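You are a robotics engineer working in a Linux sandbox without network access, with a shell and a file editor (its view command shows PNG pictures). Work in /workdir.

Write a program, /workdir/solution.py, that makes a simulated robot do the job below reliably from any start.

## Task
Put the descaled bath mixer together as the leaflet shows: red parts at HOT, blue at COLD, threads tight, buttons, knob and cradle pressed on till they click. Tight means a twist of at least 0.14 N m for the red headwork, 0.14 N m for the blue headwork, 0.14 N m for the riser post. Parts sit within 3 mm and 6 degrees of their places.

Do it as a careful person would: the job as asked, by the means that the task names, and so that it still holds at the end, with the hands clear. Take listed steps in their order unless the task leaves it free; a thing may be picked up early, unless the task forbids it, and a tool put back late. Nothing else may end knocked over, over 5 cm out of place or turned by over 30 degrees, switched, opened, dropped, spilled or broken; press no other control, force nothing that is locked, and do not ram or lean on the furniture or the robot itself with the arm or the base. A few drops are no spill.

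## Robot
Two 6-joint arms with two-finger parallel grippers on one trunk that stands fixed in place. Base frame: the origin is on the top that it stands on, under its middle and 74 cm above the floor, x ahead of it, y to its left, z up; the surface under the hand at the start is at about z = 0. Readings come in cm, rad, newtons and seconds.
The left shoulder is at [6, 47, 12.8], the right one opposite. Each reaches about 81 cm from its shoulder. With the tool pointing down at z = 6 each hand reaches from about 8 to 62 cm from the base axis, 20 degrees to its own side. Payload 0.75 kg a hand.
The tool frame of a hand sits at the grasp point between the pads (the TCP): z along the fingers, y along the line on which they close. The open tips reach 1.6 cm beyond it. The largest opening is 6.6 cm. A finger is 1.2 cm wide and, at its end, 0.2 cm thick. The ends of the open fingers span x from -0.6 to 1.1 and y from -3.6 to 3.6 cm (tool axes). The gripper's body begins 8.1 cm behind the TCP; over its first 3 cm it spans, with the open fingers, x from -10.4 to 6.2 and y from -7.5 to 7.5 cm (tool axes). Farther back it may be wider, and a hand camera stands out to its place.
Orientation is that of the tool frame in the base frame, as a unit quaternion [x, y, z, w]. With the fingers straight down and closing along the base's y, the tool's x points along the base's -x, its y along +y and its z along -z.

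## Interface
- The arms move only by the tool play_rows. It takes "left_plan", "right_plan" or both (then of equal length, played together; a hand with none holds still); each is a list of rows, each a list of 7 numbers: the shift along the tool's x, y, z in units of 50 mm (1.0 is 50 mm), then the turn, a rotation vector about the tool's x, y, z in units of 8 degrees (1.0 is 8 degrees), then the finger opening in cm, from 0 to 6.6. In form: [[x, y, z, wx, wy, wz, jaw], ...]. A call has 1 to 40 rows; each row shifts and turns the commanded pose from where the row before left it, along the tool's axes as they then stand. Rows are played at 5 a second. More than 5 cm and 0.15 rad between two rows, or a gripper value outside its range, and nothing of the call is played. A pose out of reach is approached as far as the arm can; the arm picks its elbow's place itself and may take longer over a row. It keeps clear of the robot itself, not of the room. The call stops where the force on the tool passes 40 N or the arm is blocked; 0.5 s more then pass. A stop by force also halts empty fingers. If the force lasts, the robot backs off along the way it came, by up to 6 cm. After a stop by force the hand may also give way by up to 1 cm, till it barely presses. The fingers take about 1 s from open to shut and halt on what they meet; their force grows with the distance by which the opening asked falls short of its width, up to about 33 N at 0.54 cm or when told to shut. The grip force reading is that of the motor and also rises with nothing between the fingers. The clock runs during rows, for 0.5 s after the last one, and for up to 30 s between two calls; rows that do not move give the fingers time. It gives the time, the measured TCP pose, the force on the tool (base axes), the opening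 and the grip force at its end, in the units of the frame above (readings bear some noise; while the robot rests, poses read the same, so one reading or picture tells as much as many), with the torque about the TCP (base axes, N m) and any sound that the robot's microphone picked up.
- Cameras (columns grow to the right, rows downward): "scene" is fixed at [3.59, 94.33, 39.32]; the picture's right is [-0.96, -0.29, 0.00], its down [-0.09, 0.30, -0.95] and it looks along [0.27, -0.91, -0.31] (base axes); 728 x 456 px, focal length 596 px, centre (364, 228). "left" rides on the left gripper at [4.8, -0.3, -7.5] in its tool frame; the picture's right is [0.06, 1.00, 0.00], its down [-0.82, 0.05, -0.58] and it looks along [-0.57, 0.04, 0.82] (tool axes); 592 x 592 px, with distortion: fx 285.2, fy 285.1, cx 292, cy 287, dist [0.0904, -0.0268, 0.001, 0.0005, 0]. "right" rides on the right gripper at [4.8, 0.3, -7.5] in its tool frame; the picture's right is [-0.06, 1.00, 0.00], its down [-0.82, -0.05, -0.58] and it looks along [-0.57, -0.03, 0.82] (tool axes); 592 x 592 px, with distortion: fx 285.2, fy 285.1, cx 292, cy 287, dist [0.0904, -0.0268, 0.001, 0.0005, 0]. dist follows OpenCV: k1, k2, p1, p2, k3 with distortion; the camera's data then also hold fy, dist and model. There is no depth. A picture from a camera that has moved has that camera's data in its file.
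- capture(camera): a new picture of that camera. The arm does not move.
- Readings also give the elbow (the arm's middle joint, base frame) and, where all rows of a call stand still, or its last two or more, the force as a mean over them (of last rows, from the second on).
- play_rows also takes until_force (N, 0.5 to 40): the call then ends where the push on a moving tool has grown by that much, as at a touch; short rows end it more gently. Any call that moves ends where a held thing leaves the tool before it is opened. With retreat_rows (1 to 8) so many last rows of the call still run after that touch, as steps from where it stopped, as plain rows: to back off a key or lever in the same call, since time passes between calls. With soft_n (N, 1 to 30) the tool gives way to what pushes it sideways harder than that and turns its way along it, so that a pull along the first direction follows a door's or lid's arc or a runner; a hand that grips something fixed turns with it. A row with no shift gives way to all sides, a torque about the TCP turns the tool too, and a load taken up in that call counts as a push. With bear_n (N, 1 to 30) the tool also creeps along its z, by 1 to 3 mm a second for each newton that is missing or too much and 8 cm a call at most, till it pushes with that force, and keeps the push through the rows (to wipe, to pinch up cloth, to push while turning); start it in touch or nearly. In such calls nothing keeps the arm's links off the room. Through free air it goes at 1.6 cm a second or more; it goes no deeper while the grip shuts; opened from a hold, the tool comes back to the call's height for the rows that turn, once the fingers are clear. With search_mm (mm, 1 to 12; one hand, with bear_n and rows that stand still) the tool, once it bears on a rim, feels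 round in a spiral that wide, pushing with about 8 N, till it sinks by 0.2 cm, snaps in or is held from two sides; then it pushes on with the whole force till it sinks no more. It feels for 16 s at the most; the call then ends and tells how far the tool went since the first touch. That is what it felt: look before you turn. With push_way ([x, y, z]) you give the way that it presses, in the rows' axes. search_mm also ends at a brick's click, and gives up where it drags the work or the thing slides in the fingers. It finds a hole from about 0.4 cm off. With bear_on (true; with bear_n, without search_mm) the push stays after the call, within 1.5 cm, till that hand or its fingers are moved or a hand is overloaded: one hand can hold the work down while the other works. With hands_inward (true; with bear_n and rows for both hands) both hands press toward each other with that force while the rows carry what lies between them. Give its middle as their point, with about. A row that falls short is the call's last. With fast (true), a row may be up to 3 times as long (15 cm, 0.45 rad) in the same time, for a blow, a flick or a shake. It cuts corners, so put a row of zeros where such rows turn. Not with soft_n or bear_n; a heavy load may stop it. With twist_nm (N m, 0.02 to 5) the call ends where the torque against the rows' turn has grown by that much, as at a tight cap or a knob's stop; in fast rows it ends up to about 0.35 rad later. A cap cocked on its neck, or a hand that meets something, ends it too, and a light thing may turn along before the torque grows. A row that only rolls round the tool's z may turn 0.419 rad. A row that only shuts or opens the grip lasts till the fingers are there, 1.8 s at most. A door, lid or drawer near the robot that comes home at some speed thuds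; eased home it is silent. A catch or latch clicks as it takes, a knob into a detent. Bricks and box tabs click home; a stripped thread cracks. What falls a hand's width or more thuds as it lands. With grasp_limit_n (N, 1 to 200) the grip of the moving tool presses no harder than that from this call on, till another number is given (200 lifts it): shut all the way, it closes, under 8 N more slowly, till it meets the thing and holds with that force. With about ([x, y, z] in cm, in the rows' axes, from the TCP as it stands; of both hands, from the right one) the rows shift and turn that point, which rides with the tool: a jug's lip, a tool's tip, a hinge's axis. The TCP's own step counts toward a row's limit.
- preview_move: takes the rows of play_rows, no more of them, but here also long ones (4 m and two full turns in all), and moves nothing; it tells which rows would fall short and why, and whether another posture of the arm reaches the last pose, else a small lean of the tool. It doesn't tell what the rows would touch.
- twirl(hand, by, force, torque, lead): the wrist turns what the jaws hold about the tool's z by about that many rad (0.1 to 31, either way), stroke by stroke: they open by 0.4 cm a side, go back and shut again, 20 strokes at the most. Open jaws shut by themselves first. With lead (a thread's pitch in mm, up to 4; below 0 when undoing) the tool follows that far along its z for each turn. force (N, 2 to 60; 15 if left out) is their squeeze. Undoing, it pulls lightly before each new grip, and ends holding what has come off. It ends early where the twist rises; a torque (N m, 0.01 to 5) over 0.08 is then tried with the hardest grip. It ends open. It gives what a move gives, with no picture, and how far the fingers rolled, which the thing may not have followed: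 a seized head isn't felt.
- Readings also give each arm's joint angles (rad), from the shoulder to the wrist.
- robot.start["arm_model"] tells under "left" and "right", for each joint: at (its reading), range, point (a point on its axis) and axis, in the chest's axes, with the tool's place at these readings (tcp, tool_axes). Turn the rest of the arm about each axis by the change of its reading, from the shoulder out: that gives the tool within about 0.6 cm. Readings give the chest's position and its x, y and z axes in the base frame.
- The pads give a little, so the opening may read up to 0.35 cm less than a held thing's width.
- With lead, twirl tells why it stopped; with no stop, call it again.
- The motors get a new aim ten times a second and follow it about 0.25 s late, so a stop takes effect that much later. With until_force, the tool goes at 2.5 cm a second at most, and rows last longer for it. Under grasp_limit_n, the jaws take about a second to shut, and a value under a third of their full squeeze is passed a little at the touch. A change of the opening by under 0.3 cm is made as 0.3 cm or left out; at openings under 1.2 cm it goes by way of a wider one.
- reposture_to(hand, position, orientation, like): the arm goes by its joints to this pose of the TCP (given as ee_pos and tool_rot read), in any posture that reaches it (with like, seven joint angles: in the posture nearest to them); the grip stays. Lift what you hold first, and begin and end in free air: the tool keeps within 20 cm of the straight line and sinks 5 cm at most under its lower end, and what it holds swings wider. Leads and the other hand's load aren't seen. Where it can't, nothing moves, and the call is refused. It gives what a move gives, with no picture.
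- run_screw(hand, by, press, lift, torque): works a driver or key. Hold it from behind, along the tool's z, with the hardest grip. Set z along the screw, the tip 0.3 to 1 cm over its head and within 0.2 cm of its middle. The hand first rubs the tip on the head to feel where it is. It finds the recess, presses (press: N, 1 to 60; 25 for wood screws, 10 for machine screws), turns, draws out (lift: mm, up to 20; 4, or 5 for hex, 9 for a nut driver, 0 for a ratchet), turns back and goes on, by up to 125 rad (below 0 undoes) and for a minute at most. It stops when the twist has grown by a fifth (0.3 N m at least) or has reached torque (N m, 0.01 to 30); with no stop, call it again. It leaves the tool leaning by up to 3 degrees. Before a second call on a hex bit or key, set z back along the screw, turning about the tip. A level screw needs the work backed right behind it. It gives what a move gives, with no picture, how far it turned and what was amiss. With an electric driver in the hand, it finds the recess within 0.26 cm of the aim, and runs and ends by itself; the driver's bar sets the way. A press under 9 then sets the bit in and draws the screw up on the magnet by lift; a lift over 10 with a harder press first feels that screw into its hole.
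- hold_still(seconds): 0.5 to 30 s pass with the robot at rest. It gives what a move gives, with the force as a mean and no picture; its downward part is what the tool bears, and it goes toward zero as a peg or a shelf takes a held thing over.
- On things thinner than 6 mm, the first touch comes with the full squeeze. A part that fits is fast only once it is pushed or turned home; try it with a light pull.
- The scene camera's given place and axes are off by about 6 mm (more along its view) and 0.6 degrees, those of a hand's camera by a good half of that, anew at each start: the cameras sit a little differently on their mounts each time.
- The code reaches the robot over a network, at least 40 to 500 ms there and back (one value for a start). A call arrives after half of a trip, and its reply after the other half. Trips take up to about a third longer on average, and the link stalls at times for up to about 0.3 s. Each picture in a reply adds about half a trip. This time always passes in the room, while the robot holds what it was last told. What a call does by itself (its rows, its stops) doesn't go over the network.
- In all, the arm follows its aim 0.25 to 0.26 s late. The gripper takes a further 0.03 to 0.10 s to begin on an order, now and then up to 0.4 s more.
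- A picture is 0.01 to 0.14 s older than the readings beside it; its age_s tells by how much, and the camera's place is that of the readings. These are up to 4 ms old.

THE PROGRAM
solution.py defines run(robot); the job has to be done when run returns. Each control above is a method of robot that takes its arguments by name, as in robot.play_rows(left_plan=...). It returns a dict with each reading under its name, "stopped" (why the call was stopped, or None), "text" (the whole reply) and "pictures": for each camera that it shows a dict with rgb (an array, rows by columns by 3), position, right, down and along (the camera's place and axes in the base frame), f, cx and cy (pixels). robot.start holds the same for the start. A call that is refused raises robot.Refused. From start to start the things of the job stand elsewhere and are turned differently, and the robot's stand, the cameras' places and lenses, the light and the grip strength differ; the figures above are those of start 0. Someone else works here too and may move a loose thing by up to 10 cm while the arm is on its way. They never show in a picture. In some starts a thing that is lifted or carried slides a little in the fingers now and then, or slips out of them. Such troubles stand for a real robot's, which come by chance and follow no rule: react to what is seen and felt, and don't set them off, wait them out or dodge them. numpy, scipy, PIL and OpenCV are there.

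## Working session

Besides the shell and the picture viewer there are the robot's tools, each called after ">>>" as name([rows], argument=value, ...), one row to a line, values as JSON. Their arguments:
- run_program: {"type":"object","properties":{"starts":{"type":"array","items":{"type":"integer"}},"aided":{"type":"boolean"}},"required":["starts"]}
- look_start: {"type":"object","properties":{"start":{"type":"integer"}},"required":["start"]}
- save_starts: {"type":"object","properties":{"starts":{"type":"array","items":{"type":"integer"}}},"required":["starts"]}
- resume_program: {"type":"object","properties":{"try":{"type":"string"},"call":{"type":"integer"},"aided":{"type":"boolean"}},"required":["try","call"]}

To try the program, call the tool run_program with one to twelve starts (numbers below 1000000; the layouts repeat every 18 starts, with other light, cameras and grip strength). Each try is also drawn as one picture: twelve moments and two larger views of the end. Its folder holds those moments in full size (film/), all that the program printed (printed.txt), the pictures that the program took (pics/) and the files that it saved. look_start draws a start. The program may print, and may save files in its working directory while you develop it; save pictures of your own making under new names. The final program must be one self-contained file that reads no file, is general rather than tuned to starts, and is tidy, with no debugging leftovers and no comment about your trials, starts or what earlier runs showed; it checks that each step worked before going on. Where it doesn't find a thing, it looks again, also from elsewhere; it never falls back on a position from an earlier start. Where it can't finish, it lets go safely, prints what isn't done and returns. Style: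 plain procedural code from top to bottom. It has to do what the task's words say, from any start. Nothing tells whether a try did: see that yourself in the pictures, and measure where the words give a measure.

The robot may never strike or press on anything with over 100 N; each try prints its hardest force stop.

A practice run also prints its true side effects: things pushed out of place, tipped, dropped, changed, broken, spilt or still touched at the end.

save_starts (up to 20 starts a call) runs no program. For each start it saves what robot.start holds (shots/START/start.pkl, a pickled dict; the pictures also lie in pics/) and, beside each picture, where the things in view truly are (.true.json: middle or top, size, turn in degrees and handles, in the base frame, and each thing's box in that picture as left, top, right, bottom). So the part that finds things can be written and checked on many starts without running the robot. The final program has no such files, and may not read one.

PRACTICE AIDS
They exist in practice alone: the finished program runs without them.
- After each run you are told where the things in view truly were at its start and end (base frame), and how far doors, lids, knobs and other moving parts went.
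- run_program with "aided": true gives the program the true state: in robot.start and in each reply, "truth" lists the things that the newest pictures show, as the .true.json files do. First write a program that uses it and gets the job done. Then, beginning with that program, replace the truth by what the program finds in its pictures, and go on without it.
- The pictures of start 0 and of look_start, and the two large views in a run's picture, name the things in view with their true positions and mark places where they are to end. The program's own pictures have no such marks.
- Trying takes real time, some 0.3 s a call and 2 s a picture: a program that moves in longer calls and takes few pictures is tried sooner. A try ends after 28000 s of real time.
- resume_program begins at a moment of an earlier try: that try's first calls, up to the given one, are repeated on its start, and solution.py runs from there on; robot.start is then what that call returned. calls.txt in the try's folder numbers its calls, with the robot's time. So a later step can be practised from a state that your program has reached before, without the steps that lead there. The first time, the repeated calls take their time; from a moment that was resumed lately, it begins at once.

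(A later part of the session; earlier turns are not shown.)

```bash
cd /workdir; cat src/p9_job.py
```

```text
# ---------------------------------------------------------------- the job
# For each step: the part, where it comes to rest on the mixer, how far above that it is clear of the mixer,
# how far above that it has to be in line, and what makes it fast.  A step that comes twice is checked again.

HOT, COLD = -9, 9
STEPS = [{"kind": kind, "place": vec(*place), "clear": clear, "mouth": mouth, "how": how}
         for kind, place, clear, mouth, how in (
             ("piston", (0, 0, 7.2), 1.9, 1.88, "drop"),
             ("jumper", (HOT, 0, 6.9), 1.6, 1.57, "drop"),
             ("jumper", (COLD, 0, 6.9), 1.6, 1.57, "drop"),
             ("red headwork", (HOT, 0, 8.27), 1.65, 1.63, "screw"),
             ("blue headwork", (COLD, 0, 8.27), 1.65, 1.63, "screw"),
             ("shroud", (HOT, 0, 8.55), 6.0, 3.15, "set"),
             ("shroud", (COLD, 0, 8.55), 6.0, 3.15, "set"),
             ("handle", (HOT, 0, 11.6), 2.9, 2.9, "set"),
             ("handle", (COLD, 0, 11.6), 2.9, 2.9, "set"),
             ("knob", (0, -5.6, 8.2), 1.0, 1.0, "press"),
             ("red button", (HOT, 0, 13.6), 0.9, 0.9, "press"),
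             ("handle", (HOT, 0, 11.6), 2.9, 2.9, "set"),
             ("blue button", (COLD, 0, 13.6), 0.9, 0.9, "press"),
             ("handle", (COLD, 0, 11.6), 2.9, 2.9, "set"),
             ("riser", (0, 0, 8.75), 1.7, 0.75, "screw"),
             ("cradle", (0, 0, 17.8), 1.2, 1.15, "press"),
             ("handset", (0.28, 0, 20.9), 2.5, 1.1, "set"))]
THREAD_DEPTH, THREAD_PITCH = 0.53, 0.18
AMPLE_TWIST, ENOUGH_TWIST = 0.34, 0.235

# The fingertips' height on a part and its width there: first for running it down, last for making it tight.
SCREW_HOLDS = {"headwork": [(1.15, 2.8)], "riser": [(3.4, 1.4), (1.05, 3.5)]}


def grasp(plan):
    """Takes hold of a part."""
    thing, hand, grip = plan["thing"], plan["hand"], plan["grip"]
    arm, opening = ARM[hand], plan["width"] + plan["spare"]
    JOB["tried"].append(plan["at"])
    work_with(hand)
    travel(hand, backed_off(plan["at"], 5), OPEN)
    on_thing = chain(inverse(thing["pose"]), plan["at"])
    sight_loose(thing, look(hand))
    tell(None, thing, "take")  #DEV
    at = chain(thing["pose"], on_thing)
    slide(hand, backed_off(at, 2.5), jaw=opening, rest=2)
    for enough in (0.15, 0.25, 0.4):
        miss = slide(hand, at, free=False)
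        if norm(miss) < enough or miss[2] > 0.7:
            break
    dbg("at part", 10 * miss, arm["force"])  #DEV
    if norm(miss) > 0.4:
        raise Setback("something is in the fingers' way")
    position, R = chain(inverse(tool(hand)), chain(at, inverse(grip)))
    set_jaw(hand, 0)
    dbg("opening", arm["opening"])  #DEV
    if not max(plan["width"] - 0.6, 0.25) < arm["opening"] < plan["width"] + 0.45:
        set_jaw(hand, opening)
        thing["lost"] = True
        raise Setback("the fingers did not shut on the part")
    centre, axis = position + R @ plan["point"], R @ plan["axis"]
    R = swing(axis, axis * vec(1, 0, 1)) @ R
    grip = inverse((centre * vec(1, 0, 1) - R @ plan["point"], R))
    arm.update(held=thing, plan=plan, grip=grip, squeezed=arm["opening"], misses=0)


def shove(thing):
    """Pushes a part that cannot be taken where it lies toward open ground."""
    plan = shoving_plan(thing) if points_of(thing)[:, 2].min() < BOARD_TOP + 0.5 else cheapest([])
    dbg("SHOVE", thing["kind"], plan["cost"], *([plan["hand"], plan["path"][0][0], plan["path"][-1][0], plan["path"][0][1][:, 2]] if "path" in plan else []))  #DEV
    if plan["cost"] == np.inf:
        raise Setback(f"there is no way to take the {thing['kind']}")
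    hand, (start, *_, end) = plan["hand"], plan["path"]
    JOB["tried"].append(start)
    work_with(hand)
    travel(hand, backed_off(start, 5), 0)
    for pose in (backed_off(start, 2), start, end):
        if norm(slide(hand, pose, step=0.4, free=False)) > 0.8:
            break
    relax(hand)
    rise(hand, 5)


def take(things, goal):
    """Takes up one of these parts, or first what is in its way, and lifts it clear."""
    plan = plan_fetch(things, goal)
    dbg("PLAN", goal["kind"], plan["cost"], *([] if plan["cost"] == np.inf else [plan["thing"]["kind"], "direct" if "place" in plan["goal"] else "relay", plan["hand"], plan["key"], middle_of(plan["thing"])]))  #DEV
    if plan["cost"] == np.inf:
        things[0]["lost"] = True
        if things[0].pop("just found", False):
            shove(things[0])
        return
    grasp(plan)
    rise(plan["hand"], 7 if plan["thing"]["pose"][0][2] > 6 else 4)


def bring(hand, seat, height, **manner):
    """Moves the held part to a height over its seat; tells by how much it misses that."""
    slide(hand, chain(shifted(seat, height * UP), ARM[hand]["grip"]), **manner)
    miss = held_pose(hand)[0] - seat[0] - height * UP
    dbg("bring %.2f" % height, 10 * miss, ARM[hand]["force"])  #DEV
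    return miss


def sight_work(hand, goal, anew=False):
    view = look(hand)
    sight_held(hand, view)
    if "place" in goal:
        sight_mixer(view, anew)


def check_grip(hand, goal, spin):
    """Makes sure that the held part, as it now sits in the fingers, can still be brought to its goal."""
    arm = ARM[hand]
    if put_cost(dict(arm["plan"], grip=arm["grip"]), goal, spin, solid(all_but(arm["held"]))) == np.inf:
        raise Setback("the part has moved in the fingers")


def check_upright(hand):
    if angle(held_pose(hand)[1][:, 2], UP) > 0.2:
        raise Setback("the part has tipped in the fingers")


def lower(hand, goal, spin):
    """Lowers the held part onto its seat.  Where it meets a rim, it is tried again at the likeliest place left."""
    arm = ARM[hand]
    spots = box_points((-0.45, -0.45, 0), (0.45, 0.45, 0), 0.05)
    passes = np.exp(-(norm(spots[:, None] - spots) / 0.13) ** 4)
    belief = np.exp(-0.5 * (norm(spots) / 0.11) ** 2) + 0.08 * np.exp(-0.5 * (norm(spots) / 0.25) ** 2)
    rim, aim, odds = goal["mouth"], np.zeros(3), belief
    stem = mixer()["pose"][1] @ JOB.get(("stem", *goal["place"][:2]), np.zeros(3))
    for peck in range(9):
        seat, floor = seat_of(goal, spin), release_height(goal, spin, arm["grip"], arm["plan"]["width"])
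        for _ in range(2):
            if norm(bring(hand, shifted(seat, aim + stem * (rim > 1)), rim + 0.35) / vec(0.09, 0.09, 0.3)) < 1:
                break
        first, last = max(rim - 0.45, floor - 0.3), floor - 0.3 * (floor == 0)
        for height in np.linspace(first, last, int(max(first - last, 0) / 0.8 + 0.9) + 1):
            miss = bring(hand, shifted(seat, aim + stem * (height > 1)), height, step=0.3, free=False)
            if miss[2] > 0.65 or miss[2] > 0.15 and arm["force"][2] > 6:
                break
        level = height + miss[2]
        if level < floor + (0.15 + 0.06 * peck if goal["how"] == "screw" else 0.4):
            return
        tell(hand, arm["held"], "blocked at %.2f" % level)  #DEV
        tried = (aim + miss) * vec(1, 1, 0)
        odds = (odds if abs(level - rim) < 0.6 else belief) * (1 - 0.9 * np.exp(-(norm(spots - tried) / 0.13) ** 4))
        bring(hand, shifted(seat, tried + stem * (level > 1)), level + 0.4)
        sight_work(hand, goal)
        check_upright(hand)
        check_grip(hand, goal, spin)
        rim, aim = level, spots[(passes @ odds).argmax()]
    arm["misses"] += 1
    raise Setback(f"the {goal['kind']} does not go onto its seat")


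def press_down(hand, point, forces):
    """Presses harder and harder until something clicks."""
    start = tool(hand)[0]
    for force in forces:
        if JOB["clicks"] or norm(tool(hand)[0] - start) > 0.6:
            break
        push(hand, -force * UP, point)
        dbg("push", force, 10 * (tool(hand)[0] - start), ARM[hand]["force"])  #DEV


def let_go(hand):
    """Opens the fingers as far as there is room, and lifts them off the part."""
    arm = ARM[hand]
    tree, width = solid(all_but(arm["held"])), arm["plan"]["width"]
    relax(hand)
    arm["held"]["pose"], arm["held"] = held_pose(hand), None
    set_jaw(hand, next((opening for opening in (OPEN, width + 2) if crowding([tool(hand)], opening, tree) < 0.5), width + 1))
    rise(hand, 3.5)
    if arm["jaw"] < OPEN:
        set_jaw(hand, OPEN)


def put(hand, goal, spin):
    """Brings the held part to a goal, lets go of it and looks where it then is."""
    arm = ARM[hand]
    thing, hover = arm["held"], chain(shifted(seat_of(goal, spin), (goal["clear"] + 0.9) * UP), arm["grip"])
    backs = [hover[1] @ BACK_OFF * share for share in (1, 0.5)]
    poses = [shifted(hover, np.r_[back[:2], max(back[2], 0.7)]) for back in backs] + [shifted(hover, 0.7 * UP)]
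    travel(hand, next((pose for pose in poses if strain(hand, pose) < np.inf), hover))
    sight_work(hand, goal, anew=True)
    JOB["tried"].append(chain(seat_of(goal, spin), arm["grip"]))
    check_grip(hand, goal, spin)
    bring(hand, seat_of(goal, spin), goal["clear"] + 0.9)
    if "pose" in goal:
        floor = release_height(goal, spin, arm["grip"], arm["plan"]["width"])
        for height in (0.3, -0.1 if floor else -0.25):
            bring(hand, seat_of(goal, spin), floor + height, step=0.3, free=False)
        thing["lost"] = True
        return let_go(hand)
    sight_work(hand, goal)
    JOB["clicks"] = 0
    lower(hand, goal, spin)
    if goal["how"] == "press" and tool(hand)[1][2, 2] < -0.85:
        press_down(hand, held_pose(hand)[0], (12,) if KINDS[thing["kind"]][1] else (12, 18, 24))
    if goal["how"] == "press" and not JOB["clicks"]:
        relax(hand)
        sight_held(hand, look(hand))
        check_upright(hand)
    let_go(hand)
    sight_seated(thing, goal, look(hand))
    if thing["kind"] == "handset":
        find_again(thing)


def sight_seated(thing, goal, view, depth=0.0):
    """Looks at a part that should be on its seat, or that much deeper."""
    tell(None, thing, "seated")  #DEV
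    sight_mixer(view)
    seat = seat_of(goal)[0] - depth * UP, levelled(thing["pose"][1])
    sight_part(thing, view, [seat, thing["pose"]], [0.12, 0.12, 0.15, 0.04, 0.04, 0.06])


def is_seated(thing, goal):
    position, R = chain(inverse(seat_of(goal)), thing["pose"])
    height = position[2] - np.clip(position[2], -THREAD_DEPTH * (goal["how"] == "screw"), 0.12 * (goal["how"] == "drop"))
    tries = min(len(JOB["tried"]), 8)
    limits = vec(0.15 + 0.015 * tries if thing["kind"] == "handset" else 0.27, 0.3, 0.05 + 0.005 * tries + 0.1 / size_of(thing))
    dbg("seat?", position, np.degrees([angle(R[:, 2], UP), out_of_line(thing, goal)]))  #DEV
    clicked = goal["how"] == "press" and JOB["clicks"]
    return (vec(norm(position[:2]), abs(height), angle(R[:, 2], UP)) < limits * (2 if clicked else 1)).all()


def out_of_line(thing, goal):
    """How far a part with arms is turned about its own axis from the nearest way in which it is to stand."""
    R, period = seat_of(goal)[1].T @ thing["pose"][1], 2 * np.pi / len(spins_of(thing["kind"], goal))
    return ((np.arctan2(R[1, 0], R[0, 0]) + period / 2) % period - period / 2) * (period > 1)


def turn_into_line(thing, goal):
    """Turns a part on its seat."""
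    tree, options = solid(all_but(thing)), []
    for option in pick_options(thing, THINGS):
        hand, end = option["hand"], chain(chain(thing["pose"], (0 * UP, rot_z(-out_of_line(thing, goal)))), option["grip"])
        if strain(hand, end) < np.inf and abs(joints_for(hand, end) - joints_for(hand, option["at"])).max() < 2:
            cost = option["cost"] + strain(hand, end) + crowding([end], option["width"] + 1, tree)
            options.append(dict(option, cost=cost + 0.01 * norm(tool(hand)[0] - end[0]), thing=thing, goal=goal, spin=0))
    plan = cheapest(options)
    dbg("TURN", thing["kind"], plan["cost"], np.degrees(out_of_line(thing, goal)))  #DEV
    if plan["cost"] == np.inf:
        raise Setback(f"there is no way to turn the {thing['kind']}")
    hand = plan["hand"]
    grasp(plan)
    sight_work(hand, goal, anew=True)
    thing["pose"] = held_pose(hand)
    slide(hand, chain(chain(thing["pose"], (0 * UP, rot_z(-out_of_line(thing, goal)))), ARM[hand]["grip"]), free=False)
    let_go(hand)
    sight_seated(thing, goal, look(hand))


def press(thing, goal):
    """Presses a part home with the shut fingertips."""
    tree, points, options = solid(THINGS), thing["shape"]["centres"], []
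    top = points[norm(points[:, :2]) < 0.5, 2].max()
    hover = points[:, 2].max() - top + 2
    for hand, yaw, lean in product(HANDS, np.arange(12) * np.pi / 6, (0, 0.2, 0.4, 0.6)):
        R = rot_z(yaw) @ rot_x(lean) @ DOWN
        at = seat_of(goal)[0] + top * UP - R @ TIP, R
        cost = effort(hand, [at, shifted(at, hover * UP)]) + 3 * lean + crowding([shifted(at, 0.6 * UP)], 0, tree)
        options.append({"cost": cost + 0.01 * norm(gap(tool(hand), at) * vec(1, 1, 1, 5, 5, 5)), "hand": hand, "at": at})
    plan = cheapest(options)
    dbg("PRESS", plan["cost"], plan["hand"], plan["at"][1][:, 2])  #DEV
    if plan["cost"] == np.inf:
        raise Setback("the part's top is out of reach")
    hand, R = plan["hand"], plan["at"][1]
    JOB["tried"].append(plan["at"])
    work_with(hand)
    travel(hand, shifted(plan["at"], hover * UP), OPEN)
    sight_seated(thing, goal, look(hand))
    at = seat_of(goal)[0] + top * UP - R @ TIP, R
    set_jaw(hand, 0)
    slide(hand, shifted(at, 0.8 * UP))
    for height in (0.3, -0.3):
        slide(hand, shifted(at, height * UP), step=0.3, free=height > 0)
    press_down(hand, at[0] + R @ TIP, (16, 22, 27, 31, 35))
    relax(hand)
    rise(hand, hover + 0.5)
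    set_jaw(hand, OPEN)
    sight_seated(thing, goal, look(hand))


def roll(hand, by, step=0.29, **options):
    """Turns the last joint alone."""
    turns = [*np.linspace(0, by, int(abs(by) / step) + 2)[1:], by]
    return send(hand, [commanded(hand) + vec(0, 0, 0, 0, 0, turn) for turn in turns], **options)


def screwing_plan(thing, goal):
    """The hand that screws a part down, and the readings of its last joint between which it has room."""
    height, width = SCREW_HOLDS[thing["kind"].split()[-1]][0]
    tree, options, turns = solid(all_but(thing)), [], np.arange(-11, 12) * np.pi / 12
    for hand in HANDS:
        q = joints_for(hand, (seat_of(goal)[0] + (height + TIP[2]) * UP, DOWN))
        if q is not None:
            poses = [true_tool(hand, np.r_[q[:5], turn], ARM[hand]["play"]) for turn in turns]
            free = room(poses, *hand_points(width + 1.5), tree) > 0.6
            for count, first in product((21, 17, 13, 9, 5), range(len(turns))):
                if free[first:first + count + 1].sum() > count:
                    cost = strain(hand, poses[first]) + 8 / count + 0.01 * norm(tool(hand)[0] - poses[0][0])
                    options.append({"cost": cost, "hand": hand, "at": poses[first], "ends": turns[[first, first + count]]})
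    return cheapest(options)


def twist(hand):
    """The torque, in N m, with which the wrist turns a thread in."""
    return -ARM[hand]["torque"] @ forward(hand, ARM[hand]["q"])[1][:, 2]


def tighten(hand, end, width):
    """Turns on in small steps till the twist is ample; gives the most twist that lasted for two of them."""
    arm, twists = ARM[hand], [0, 0]
    while len(twists) < 30 and arm["q"][5] < end and arm["opening"] > width - 0.45 and min(twists[-2:]) < AMPLE_TWIST:
        roll(hand, 0.035 if twists[-1] < AMPLE_TWIST else 0.012)
        twists.append(twist(hand))
        if len(twists) > 7 and np.median(twists[-5:]) < 0.12:
            break
    dbg("twist", arm["q"][5], arm["opening"], [round(100 * t) for t in twists[2:]], arm["force"])  #DEV
    return max(map(min, twists, twists[1:]))


def turn_in(hand, thing, goal, first, last):
    """Turns the part under the hand in, stroke by stroke; gives the twist that it was made tight with."""
    arm, holds = ARM[hand], SCREW_HOLDS[thing["kind"].split()[-1]]
    across = thing["pose"][1][:, 1] @ tool(hand)[1]
    flats, turned, twists, snug = arm["q"][5] + np.arctan2(-across[0], across[1]), 0, [0], False
    for _ in range(int(32 / (last - first)) + 6):
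        height, width = holds[-1 if snug else 0]
        set_jaw(hand, width + 1.3)
        if snug:
            slide(hand, shifted(tool(hand), 0.4 * UP))
        roll(hand, first + (flats - first) % (np.pi / 3) - arm["q"][5])
        sight_mixer(look(hand))
        sunk = THREAD_DEPTH if snug else min(turned / 2 / np.pi * THREAD_PITCH, THREAD_DEPTH)
        at = seat_of(goal)[0] + (height + TIP[2] - sunk) * UP, levelled(tool(hand)[1] @ DOWN) @ DOWN
        if norm(slide(hand, at, step=0.6, free=not snug) / vec(0.1, 0.1, 1 if snug else 0.25)) > 1:
            slide(hand, at, free=not snug)
        set_jaw(hand, 0)
        dbg("stroke", 10 * (tool(hand)[0] - at[0]), arm["opening"], twist(hand), arm["force"])  #DEV
        if arm["opening"] < width - 0.6:
            break
        slide(hand, shifted(tool(hand), -(0.3 if snug else 0.1) * UP), free=False)
        stroke = last - arm["q"][5]
        ran = roll(hand, stroke, 0.09 if snug or turned + stroke > 17 else 0.29, twist_nm=0.12)
        dbg("rolled", ran, stroke - last + arm["q"][5], 10 * (tool(hand)[0] - at[0]), arm["opening"], twist(hand), arm["force"])  #DEV
        if (not ran or twist(hand) > 0.14) and (height, width) == holds[-1]:
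            twists.append(tighten(hand, last + 0.1, width))
        if twists[-1] >= AMPLE_TWIST or sum(vec(*twists) > ENOUGH_TWIST) >= 3:
            break
        flats, turned = arm["q"][5], turned + stroke - last + arm["q"][5]
        snug = len(holds) > 1 and (snug or not ran or turned > 22)
    relax(hand)
    set_jaw(hand, width + 1.3)
    return max(twists)


def screw(thing, goal):
    """Screws a part down; tells whether it got tight."""
    plan = screwing_plan(thing, goal)
    if plan["cost"] == np.inf:
        raise Setback("the thread is out of reach")
    hand = plan["hand"]
    dbg("SCREW", hand, plan["cost"], plan["ends"])  #DEV
    work_with(hand)
    travel(hand, true_tool(hand, lifted(hand, joints_for(hand, plan["at"]), 1), ARM[hand]["play"]), OPEN)
    sight_seated(thing, goal, look(hand))
    reached = turn_in(hand, thing, goal, *plan["ends"])
    rise(hand, 3.5)
    set_jaw(hand, OPEN)
    sight_seated(thing, goal, look(hand), THREAD_DEPTH)
    return reached > ENOUGH_TWIST and (thing["pose"][0] - seat_of(goal)[0])[2] < 0.3 - THREAD_DEPTH


def deliver(hand, goal):
    """Brings the held part to the goal, or sets it down where it can be taken up better."""
    arm = ARM[hand]
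    thing, plan = arm["held"], arm["plan"]
    if plan.pop("thing", None) is None:
        arm["misses"] += 1
        plans = second_plans(hand, goal if thing["kind"] == goal.get("kind") else None)
        plan = next((plan for plan in plans if plan["cost"] < np.inf), {"cost": np.inf})
        dbg("REPLAN", plan["cost"], "place" in plan.get("goal", ()))  #DEV
    if plan["cost"] == np.inf:
        raise Setback(f"there is no way to set the {thing['kind']} down")
    put(hand, plan["goal"], plan["spin"])


def make_fast(thing, goal):
    """Does the next thing that a part on its seat needs; tells whether that was the last."""
    askew, turnable = abs(out_of_line(thing, goal)), KINDS[thing["kind"]][1] > 1 and not JOB["clicks"] and JOB["turns"] < 5
    if turnable and askew > (0.035 if goal["how"] == "press" else 0.055) + 0.008 * JOB["turns"]:
        JOB["turns"] += 1
        turn_into_line(thing, goal)
    elif goal["how"] == "press" and not JOB["clicks"]:
        press(thing, goal)
    elif goal["how"] != "screw" or screw(thing, goal):
        if askew > np.radians(6):
            print(f"Not done: the {thing['kind']} stands {np.degrees(askew):.0f} degrees askew.")
        join_to_mixer(thing, goal)
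        return True
    return False


def advance(goal):
    """Does the next thing that a step needs; tells whether the step is then done."""
    lost = [thing for thing in [mixer()] + THINGS if thing.get("lost")]
    holding = [hand for hand in HANDS if ARM[hand]["held"]]
    things = [thing for thing in THINGS if thing["kind"] == goal["kind"]]
    begun = [thing for thing in things if norm(thing["pose"][0] - seat_of(goal)[0]) < 4]
    if lost:
        find_again(lost[0])
    elif holding:
        deliver(holding[0], goal)
    elif tuple(goal["place"]) in JOB["fitted"]:
        check_again(goal)
    elif not things:
        find([goal["kind"]], look_all_over() + look_all_over(), *TABLE)
    elif begun and is_seated(begun[0], goal):
        return make_fast(begun[0], goal)
    elif begun and not begun[0].get("just found"):
        find_again(begun[0])
    else:
        take(begun or things, goal)
    return False


def reshape_mixer():
    mixer()["shape"] = joined(KINDS["mixer"][0], *[moved(KINDS[kind][0], pose) for kind, pose in JOB["fitted"].values()])


def join_to_mixer(thing, goal):
    """Makes a part that is in place a piece of the mixer's shape."""
    position, R = chain(inverse(mixer()["pose"]), thing["pose"])
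    place = goal["place"] - THREAD_DEPTH * (goal["how"] == "screw") * UP
    offset = 0.6 * (position - place) * vec(1, 1, 0) * (goal["kind"] == "jumper")
    JOB["stem", place[0], place[1]] = offset
    JOB["fitted"][tuple(goal["place"])] = thing["kind"], (place + offset, levelled(R))
    THINGS[:] = all_but(thing)
    reshape_mixer()


def check_again(goal):
    """Makes a part that was put in place earlier a thing of its own again, and looks at it."""
    kind, pose = JOB["fitted"].pop(tuple(goal["place"]))
    reshape_mixer()
    THINGS.append(new_thing(kind, chain(mixer()["pose"], pose)))
    sight_seated(THINGS[-1], goal, look(min(HANDS, key=lambda hand: norm(tool(hand)[0] - seat_of(goal)[0]))))


def withdraw():
    """After a setback, notes a part that has slipped out, and lifts the hand that was at work."""
    for hand in HANDS:
        arm = ARM[hand]
        if arm["held"] and arm["opening"] < arm["squeezed"] / 2:
            arm["held"].update(pose=held_pose(hand), lost=True)
            arm["held"] = None
        below = [shifted(tool(hand), -depth * UP) for depth in np.arange(0, 3.1, 0.75)]
        if room(below, *laden_points(hand, arm["opening"]), solid(all_but(arm["held"]))).min() < 1:
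            if not arm["held"] and arm["jaw"] < arm["opening"]:
                set_jaw(hand, arm["opening"] + 1)
            rise(hand, 6.5 if arm["held"] else 4)


def install(goal):
    """Works at a step until it is done; gives what keeps it from being done, if anything."""
    JOB.update(tried=[], clicks=0, turns=0)
    searches, trouble, upset = JOB["searches"], "it could not be made fast", False
    for _ in range(24):
        snapshot(goal)  #DEV
        if JOB["searches"] > searches + 5:
            return "a thing was not found"
        try:
            if upset:
                upset = False
                withdraw()
            if advance(goal):
                return None
        except Setback as setback:
            dbg("SETBACK", setback)  #DEV
            trouble, upset = str(setback), True
    return trouble


def clear_hands():
    """Sets down what is still held and takes both hands away."""
    for hand in HANDS:
        for _ in range(3):
            try:
                withdraw()
                if ARM[hand]["held"]:
                    ARM[hand]["plan"].pop("thing", None)
                    deliver(hand, {})
                park(hand)
                break
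            except Setback as setback:
                print("While clearing the hands:", setback)


def run(robot):
    begin(robot)
    todo = list(STEPS)
    try:
        trouble = resume(todo) and None if RESUME else None if survey() else "the mixer was not found"  #DEV
        """  #DEV
        trouble = None if survey() else "the mixer was not found"
        """  #DEV
    except Setback as setback:
        trouble = str(setback)
    while todo and not trouble:
        trouble = install(todo[0])
        todo = todo if trouble else todo[1:]
        dbg("DONE", len(STEPS) - len(todo), trouble)  #DEV
    if THINGS:
        clear_hands()
    if todo:
        print(f"Not done ({trouble}):", ", ".join(step["kind"] for step in todo))
```

```bash
cd /workdir; cat src/p7_plan.py; cat t_roll.py
```

```text
# ---------------------------------------------------------------- planning
# A grip is the pose of the tool in the frame of the part that it holds.
# A goal is a place on the mixer or a pose on the table.

PAD = vec(0.25, 0, 0.8)
TIP = vec(0.33, 0, 1.6)
BACK_OFF = vec(-1.5, 0, -2.5)

# The ways to hold each part: a point between the pads, the part's axis there, its width, the tool's turns round
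# that axis (first, step), the least and the most that the tool may lean to it, and how much less good that hold is.
HOLDS = {
    "piston": [(z * UP, UP, 1.6, (0, 15), (0, 110), 0) for z in (2.5, 2.9)],
    "jumper": [(z * UP, UP, 0.6, (0, 15), (0, 130), 0) for z in (2.0, 2.6)]
    + [(0.3 * UP, UP, 1.8, (0, 15), (40, 130), 0.5), (vec(-0.1, 0, 1.4), EYE[1], 3.1, (166, 180), (70, 110), 3)],
    "headwork": [(1.5 * UP, UP, 2.8, (0, 30), (0, 110), 0), (1.8 * UP, UP, 2.8, (0, 30), (0, 110), 0),
                 (3.1 * UP, UP, 1.84, (0, 15), (0, 90), 1), (4.4 * UP, UP, 0.8, (0, 15), (0, 110), 2)],
    "shroud": [(1.3 * UP, UP, 4.0, (0, 15), (0, 180), 0)],
    "handle": [(1.5 * UP, UP, 2.2, (45, 90), (0, 20), 0)]
    + [(rot_z(k * np.pi / 2) @ vec(1.9, 0, 1.2), rot_z(k * np.pi / 2)[:, 0], 0.9, (90 * k % 180, 180), (30, 150), 5)
       for k in range(4)],
    "knob": [(1.4 * UP, UP, 2.1, (0, 15), (0, 180), 0)],
    "button": [(z * UP, UP, 2.1, (0, 15), (0, 180), 0) for z in (0.8, 1.1)],
    "riser": [(z * UP, UP, 1.4, (0, 15), (0, 110), 0) for z in (4.4, 6.0)],
    "cradle": [(1.3 * UP, UP, 1.8, (0, 180), (0, 40), 0), (0.8 * UP, UP, 1.8, (0, 30), (50, 180), 1.5)],
    "handset": [(vec(-0.8, 0, 0), EYE[0], 2.2, (0, 10), (50, 130), 0)]}


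def box_points(low, high, step):
    axes = [np.linspace(a, b, int((b - a) / step + 0.99) + 1) for a, b in zip(low, high)]
    return np.stack(np.meshgrid(*axes), -1).reshape(-1, 3)


FINGER = np.vstack([box_points((np.interp(back, (-1.6, 7), (-0.16, -3.2)), np.interp(back, (-1.6, 7), (0, 0.8)), -back),
                               (np.interp(back, (-1.6, 7), (0.83, 2.9)), np.interp(back, (-1.6, 4.4), (0.15, 2.7)), -back),
                               1.3 + 0.3 * back)
                    for back in (-1.6, -1.2, -0.7, -0.1, 0.7, 1.7, 3, 4.4, 6.5)])
PALM = np.vstack([box_points((-4, -7.5, -8.1), (3, 7.5, -8.1), 1.4), box_points((-4, -7.5, -11), (3, 7.5, -11), 3),
                  box_points((-11.5, -2.2, -8.3), (-5.5, 2.2, -8.3), 1.5), box_points((-11.5, -2.2, -13.5), (-5.5, 2.2, -11), 3),
                  box_points((4, -1, -10), (6.2, 1, -7.3), 1.4), box_points((-3.5, -3.5, -23), (3.5, 3.5, -15), 4)])


def cheapest(options):
    return min(options, key=lambda option: option["cost"], default={"cost": np.inf})


def mixer():
    return next(thing for thing in THINGS if thing["kind"] == "mixer")


def all_but(thing):
    return [other for other in THINGS if other is not thing]


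def seat_of(goal, spin=0.0):
    if "pose" in goal:
        return goal["pose"][0], goal["pose"][1] @ rot_z(spin)
    return carry(mixer()["pose"], goal["place"]), levelled(mixer()["pose"][1]) @ rot_z(spin)


def spins_of(kind, goal):
    """The turns about its own axis in which a part may be brought to a goal."""
    count = 24 if goal.get("how") == "screw" else KINDS[kind][1] or 24
    return np.linspace(0, 2 * np.pi, count, endpoint=False)


@lru_cache
def hand_points(opening):
    """Points on the hand, and the distance that each should keep."""
    points = np.vstack([on_finger(FINGER, -1, opening), on_finger(FINGER, 1, opening), PALM])
    return points, np.interp(-points[:, 2], (-1.6, 0, 8), (0.5, 0.6, 2.0))


def laden_points(hand, opening):
    """Points on the hand and on what it holds, and the distance that each should keep."""
    arm, (points, margins) = ARM[hand], hand_points(opening)
    load = carry(inverse(arm["grip"]), arm["held"]["shape"]["centres"][::12]) if arm["held"] else np.zeros((0, 3))
    return np.vstack([points, load]), np.r_[margins, np.full(len(load), 0.6)]


def backed_off(pose, distance):
    """A tool pose moved as nearly upward as it can be without a finger coming nearer to what lies between them."""
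    return shifted(pose, distance * unit(UP - pose[1][:, 1] * pose[1][2, 1]))


def room(poses, points, margins, tree):
    """For each pose, the least share of its margin that a point keeps from the things and the ground."""
    placed = np.array([carry(pose, points) for pose in poses])
    height = placed[..., 2] - ground_height(placed, 0.2)
    distance = tree.query(placed, distance_upper_bound=np.max(margins))[0]
    return np.minimum((np.minimum(distance, 0.35 + np.minimum(height, 3 * height)) / margins).min(1), 1)


def crowding(poses, opening, tree):
    """The cost of how near the hand comes to things at these poses."""
    share = room(poses, *hand_points(opening), tree).min()
    return 6 * (1 - share) + 20 * max(0, 0.55 - share) if share > 0.3 else np.inf


def body_room(hand, q):
    """How far the hand keeps from the robot's mast and from the upper link and the foot of its own arm."""
    shoulder, points = ARM[hand]["shoulder"], carry(forward(hand, q), hand_points(5.0)[0])
    rods = np.array([6 * UP, vec(-15, 0, 39), 30 * (rot_z(q[0]) @ rot_y(q[1]))[:, 2]])
    offsets = points[:, None] - np.array([0 * UP, 6 * UP, shoulder])
    shares = np.clip((offsets * rods).sum(-1) / (rods ** 2).sum(-1), 0, 1)
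    from_foot = np.maximum(norm((points - shoulder)[:, :2]) - 11.2, points[:, 2] - 8.6)
    return min((norm(offsets - shares[..., None] * rods) - vec(4.2, 2.5, 5)).min(), from_foot.min())


def strain(hand, pose):
    """How awkward a tool pose is for the arm; infinite where it cannot be held."""
    arm, q = ARM[hand], joints_for(hand, pose)
    if q is None:
        return np.inf
    bend = q[2] - np.arctan2(arm["upper"][0], arm["upper"][2])
    spare = np.r_[q - arm["low"], arm["high"] - q, q[4] - 0.25, bend - 0.25].min()
    apart = body_room(hand, q) if spare > 0.06 else 0
    if apart < 0.6:
        return np.inf
    stretch = 3 * max(0, 0.7 - bend) + 12 * max(0, 0.55 - bend) + 2 * max(0, 0.7 - q[4])
    return 0.02 / spare + stretch + 0.03 * abs(q[[3, 5]]).sum() + max(0, 2.5 - apart)


def effort(hand, poses):
    """The cost of working at the first of these tool poses by way of the others; what was tried before costs more."""
    position, R = poses[0]
    again = sum(norm(position - at[0]) < 2.5 and np.trace(R.T @ at[1]) > 2.7 for at in JOB["tried"])
    return max(strain(hand, pose) for pose in poses) + 0.8 * angle(R[:, 2], -UP) + 1.5 * again


def grips_of(kind):
    """Yields each grip of a part, with its cost and a key that is the same for grips that differ only by their turn."""
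    for number, (point, axis, width, (first, step), (least, most), cost) in enumerate(HOLDS[kind.split()[-1]]):
        leans = [lean for lean in range(-170, 190, 10) if least <= abs(lean) <= most]
        for shallow, lean, turn in product((0, 0.35), leans, range(first, 360, step)):
            R = swing(UP, axis) @ rot_z(np.radians(turn)) @ rot_y(np.radians(lean)) @ DOWN
            yield {"grip": (point - R @ (PAD + shallow * UP), R), "point": point, "axis": axis, "width": width,
                   "key": (number, shallow, lean), "cost": cost + 3 * shallow}


def alike_poses(thing):
    """The thing's pose, with a round one's y axis level; a piston also the other way round."""
    position, R = thing["pose"]
    if KINDS[thing["kind"]][1] == 0:
        R = rot_z(np.arctan2(R[1, 2], R[0, 2])) @ rot_y(angle(R[:, 2], UP))
    if thing["kind"] == "piston":
        return [(position, R), chain((position, R), (3.2 * UP, rot_y(np.pi)))]
    return [(position, R)]


def pick_options(thing, things):
    """All ways to take a thing where it lies among these things, the best first."""
    tree, options = solid(things), []
    for pose, option in product(alike_poses(thing), grips_of(thing["kind"])):
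        at = chain(pose, option["grip"])
        if at[1][2, 2] > -0.6 or abs(at[1][2, 1]) > 0.72:
            continue
        close, hover = [at, backed_off(at, 1.5)], backed_off(at, 5)
        efforts = {hand: effort(hand, [at, hover]) for hand in HANDS if strain(hand, at) < np.inf}
        if not efforts:
            continue
        cost, spare = crowding(close, option["width"] + 1.5, tree), 1.5
        if cost > 2:
            cost, spare = min((cost, spare), (1.5 + crowding(close, option["width"] + 0.9, tree), 0.9))
        if cost < np.inf:
            cost = max(cost, crowding([hover], OPEN, tree)) + option["cost"] + 1.5 * abs(at[1][2, 1])
            options += [dict(option, cost=cost + efforts[hand], hand=hand, at=at, spare=spare) for hand in efforts]
    return sorted([option for option in options if option["cost"] < np.inf], key=lambda option: option["cost"])


def release_height(goal, spin, grip, width):
    """How far above its seat a part has to be let go, for the fingers to stay over the ground or the mouth of a bore."""
    if goal["how"] not in ("drop", "lay"):
        return 0.0
    points = hand_points(width)[0]
    tips = carry(grip, points[points[:, 2] > -1]) @ seat_of(goal, spin)[1][2]
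    return max(goal["mouth"] + 0.4 - tips.min(), 0)


def put_cost(option, goal, spin, tree, limit=np.inf):
    at = chain(seat_of(goal, spin), option["grip"])
    if carry(at, -10 * UP)[2] < 4 or at[1][2, 2] > 0.4 or abs(at[1][2, 1]) > 0.8:
        return np.inf
    release = release_height(goal, spin, option["grip"], option["width"])
    poses = [shifted(at, release * UP), shifted(at, (goal["clear"] + 0.9) * UP)]
    cost = effort(option["hand"], poses) + release if release < max(goal["mouth"] - 0.4, goal.get("fall", 0.5)) else np.inf
    if cost >= limit:
        return np.inf
    return cost + max(crowding(poses, option["width"] + 1.0, tree), crowding([backed_off(at, 3.5)], OPEN, tree))


def direct_plan(thing, goal, options, limit=np.inf):
    """The best of these ways to hold a thing for bringing it to a goal, with the spin that it has there."""
    tree, spins, known, best = solid(all_but(thing)), spins_of(thing["kind"], goal), set(), {"cost": np.inf}
    for option in options:
        if option["cost"] < limit and (len(spins) <= 6 or (option["hand"], option["key"]) not in known):
            known.add((option["hand"], option["key"]))
            for spin in spins:
                cost = option["cost"] + put_cost(option, goal, spin, tree, limit - option["cost"])
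                if cost < limit:
                    best, limit = dict(option, cost=cost, goal=goal, spin=spin), cost
    return best


def free_spots(thing):
    """Level places with room round them, first those that both hands reach."""
    grid = np.mgrid[14:44:2, -40:41:2, 0:1].reshape(3, -1).T * 1.0
    reach = min(norm(thing["shape"]["centres"][:, :2]).max() + 2.5, 11)
    flat = ground_height(grid, reach - 1.5) == ground_height(grid, 1.5 - reach)
    grid[:, 2] = ground_height(grid)
    others = solid(all_but(thing))
    clear = np.min([others.query(grid + z * UP)[0] for z in (1, 4, 7)], 0)
    far = np.max([norm(grid - ARM[hand]["shoulder"]) for hand in HANDS], 0) - 1.5 * np.minimum(clear, 7)
    spots = []
    for k in np.argsort(far):
        if flat[k] and clear[k] > reach and grid[k, 2] < BOARD_TOP and all(norm(grid[k] - spot) > 7 for spot in spots):
            spots.append(grid[k])
    return spots


def tipping_tilt(shape):
    """The tilt, in degrees, up to which a shape that is let go falls back onto its foot."""
    foot = shape["centres"][shape["centres"][:, 2] < 0.1]
    return np.degrees(np.arctan2(np.ptp(foot[:, 1]) / 2, abs(np.average(shape["centres"][:, 2], weights=shape["areas"]))))


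def relay_plan(thing, goal, options, fall=0.5):
    """A way to set a thing down so that it can then be brought to its goal, or at least lies more upright or more freely."""
    (shape, repeats, rests), best = KINDS[thing["kind"]], {"cost": np.inf}
    ways = [(0, 0)] + [(tilt, 0) for tilt in (15, 30) if repeats == 0 and tilt < 0.75 * tipping_tilt(shape)]
    ways += [(tilt, tilt) for tilt in rests if 70 < tilt < 110][:1]
    ways += [(tilt, None) for tilt in (25, 50, 70, 80, 110, np.degrees(angle(thing["pose"][1][:, 2], UP)))]
    for (tilt, rest), spot in product(ways, free_spots(thing)[:6]):
        if best["cost"] < (32 if rest is None else 7 + rest / 10):
            break
        for yaw in np.arange(0, 6.2 / (1 if tilt else repeats or 8), np.pi / 4):
            turns = [rot_z(yaw) @ rot_x(np.radians(degrees or 0)) for degrees in (tilt, rest)]
            laid, lying = [(spot + resting_origin(shape, R) + 1.2 * (rest is None and tilt > 60) * UP, R) for R in turns]
            halt = {"pose": laid, "how": "lay", "clear": 0.3 + (fall > 1), "mouth": spot[2] - laid[0][2] - 0.1, "fall": fall}
            first = direct_plan(thing, halt, options, best["cost"] - 1)
            if first["cost"] < best["cost"] - 1:
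                there, then = dict(thing, pose=lying), 0 if goal is None else 20
                if goal and rest is not None:
                    then = min(then, direct_plan(thing, goal, pick_options(there, all_but(thing) + [there]))["cost"])
                best = cheapest([best, dict(first, cost=first["cost"] + then + 1)])
    return best


def best_plan(thing, goal, options):
    plan = direct_plan(thing, goal, options) if goal else {"cost": np.inf}
    return cheapest([plan, relay_plan(thing, goal, options)]) if plan["cost"] > 5 and options else plan


def second_plans(hand, goal):
    """Yields plans for a part in the hand whose first plan has failed, in the order in which they are wanted."""
    arm = ARM[hand]
    thing, options = arm["held"], [dict(arm["plan"], grip=arm["grip"], cost=0)]
    back = {"pose": thing["pose"], "how": "lay", "clear": 1.5, "mouth": -np.inf}
    if arm["misses"] > 1:
        yield direct_plan(thing, back, options) if thing["kind"] == "handset" else relay_plan(thing, goal, options)
    yield best_plan(thing, goal, options)
    if thing["kind"] != "handset":
        yield relay_plan(thing, goal, options, 2.0)
    yield direct_plan(thing, back, options)


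def clearing_plan(thing, goal):
    """A way to move a loose neighbour that keeps the hand from a thing."""
    loose = [other for other in all_but(thing) if other["kind"].split()[-1] in HOLDS]
    apart = [cKDTree(points_of(other)).query(points_of(thing))[0].min() for other in loose]
    for other in [loose[k] for k in np.argsort(apart)[:3] if apart[k] < 8]:
        if best_plan(thing, goal, pick_options(thing, all_but(other)))["cost"] < 12:
            plan = best_plan(other, None, pick_options(other, THINGS))
            if plan["cost"] < 8:
                return dict(plan, thing=other)
    return {"cost": np.inf}


def shoving_plan(thing):
    """A way for the shut fingertips to push a thing along the ground, toward where it can be taken."""
    others, points, middle, options = all_but(thing), points_of(thing), middle_of(thing), []
    tree, whole, spots = solid(others), solid(THINGS), np.array(free_spots(thing) or [middle])
    for heading, distance in product(np.arange(12) * np.pi / 6, (2.5, 5)):
        ahead, aside = rot_z(heading).T[:2]
        swept = points + np.arange(0.5, distance + 0.1, 0.5)[:, None, None] * ahead
        if tree.query(swept, distance_upper_bound=1)[0].min() < 0.2 or (swept[..., 2] < ground_height(swept) - 0.4).any():
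            continue
        there = dict(thing, pose=shifted(thing["pose"], distance * ahead))
        then = min(cheapest(pick_options(there, others + [there]))["cost"], 15) + norm(spots - middle_of(there)).min() / 2
        tip = middle + (((points - middle) @ ahead)[abs((points - middle) @ aside) < 0.8].min() - 0.8) * ahead
        tip[2] = min(middle[2] - 0.3, ground_height(middle) + 0.7)
        for yaw, lean in product(np.arange(12) * np.pi / 6, (EYE, rot_x(0.5), rot_x(-0.5), rot_y(0.5), rot_y(-0.5))):
            R = rot_z(yaw) @ lean @ DOWN
            path = [(tip - R @ TIP + share * (distance + 0.4) * ahead, R) for share in np.linspace(0, 1, 6)]
            cost = then + max(crowding(path, 0, tree), crowding([backed_off(path[0], up) for up in (1.5, 3, 5)], 0, whole))
            options += [{"cost": cost + effort(hand, [path[0], path[-1], backed_off(path[0], 5)]), "hand": hand, "path": path}
                        for hand in HANDS if cost < np.inf]
    return cheapest(options)


def plan_fetch(things, goal):
    """Which thing to take up next and how, on the way to having one of these at the goal."""
    options = [pick_options(thing, THINGS) for thing in things]
    plan = cheapest(dict(direct_plan(thing, goal, ways), thing=thing) for thing, ways in zip(things, options))
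    if plan["cost"] > 5:
        plan = cheapest(dict(best_plan(thing, goal, ways), thing=thing) for thing, ways in zip(things, options))
    if plan["cost"] > 13:
        plan = cheapest([plan] + [clearing_plan(thing, goal) for thing in things])
    return plan


def lifted(hand, q, steps):
    """Joint readings with the hand raised by some steps: from the shoulder, or up and outward where it is near that."""
    pose = forward(hand, q)
    out = (pose[0] - ARM[hand]["shoulder"]) * vec(1, 1, 0)
    moved_out = solve(hand, shifted(pose, steps * 2.5 * (UP + unit(out)))) if norm(out) < 28 else None
    return q - vec(0, 0.08 * steps, 0, 0, 0, 0) if moved_out is None or abs(moved_out - q).max() > 1.2 else moved_out


def travel(hand, pose, jaw=None):
    """Takes the tool to a pose, lifting the arm as far as the way needs."""
    arm, start, goal = ARM[hand], ARM[hand]["q"], joints_for(hand, pose)
    if goal is None:
        raise Setback("a pose is out of reach")
    points, margins = laden_points(hand, arm["opening"] if jaw is None else jaw)
    tree, ends, best = solid(all_but(arm["held"])), (tool(hand), pose), {"cost": np.inf}
    for up, down in sorted(product(range(7), range(7)), key=sum):
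        corners = [start, lifted(hand, start, up), lifted(hand, goal, down), goal]
        legs = [joint_line(hand, a, b) for a, b in zip(corners, corners[1:])]
        path = np.array([start] + sum(legs, []))
        path = np.vstack([path[1:-1], (path[1:] + path[:-1]) / 2])
        poses = [true_tool(hand, q, arm["play"]) for q in path]
        away = np.array([min(norm(on[0] - end[0]) + 3 * norm(norm(on[1] - end[1])) for end in ends) for on in poses])
        share = room(poses, points, margins + np.minimum(0.3 * away, 1.5)[:, None], tree)[away > 1]
        share = min(share.min(initial=1), min(body_room(hand, q) / min(1 + far, 3) for q, far in zip(path, away)))
        best = cheapest([best, {"cost": 0.03 * (up + down) + 4 * (1 - share), "legs": legs}])
        if best["cost"] <= 0.03 * (up + down + 1):
            break
    dbg("travel", hand, best["cost"], level=1 if best["cost"] > 1.5 else 2)  #DEV
    follow(hand, sum([leg + leg[-1:] for leg in best["legs"] if abs(leg[-1] - start).max() > 1e-6], []) or [goal], jaw)


def park(hand):
    """Takes a hand to its own side, out of the other's way."""
    pose = vec(22, 46 * np.sign(ARM[hand]["shoulder"][1]), 24), DOWN
    if abs(joints_for(hand, pose) - ARM[hand]["q"]).max() < 0.2:
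        return
    if THINGS:
        travel(hand, pose)
    else:
        follow(hand, joint_line(hand, ARM[hand]["q"], joints_for(hand, pose)))


def work_with(hand):
    park(HANDS[1 - HANDS.index(hand)])
from lib import *
import re
for f in sorted(glob.glob('runs/01[3-8]*/dbg.txt')):
    run=f.split('/')[1]; L=[l for l in open(f).read().splitlines() if not l.startswith('  ')]
    R=None
    for i,l in enumerate(L):
        if 'TRUE seated handset' in l:
            n=int(l.split()[0][1:])
            take=[x for x in L[:i] if 'TRUE take handset' in x]
            plan=[x for x in L[:i] if 'PLAN handset' in x]
            br=[x for x in L[:i] if 'bring' in x]
            if not take or not plan: continue
            sq=lambda s:re.sub(r' +',' ',s)
            print(run[:3]+run[9:],n,sq(plan[-1].split('direct')[-1].split('[')[0]),'take',take[-1].split('tilt')[1].split()[0],'->',sq(l.split('handset')[1].split('yaw')[0]),'|',sq(br[-2].split('bring')[1]),sq(br[-1].split('bring')[1]))
```

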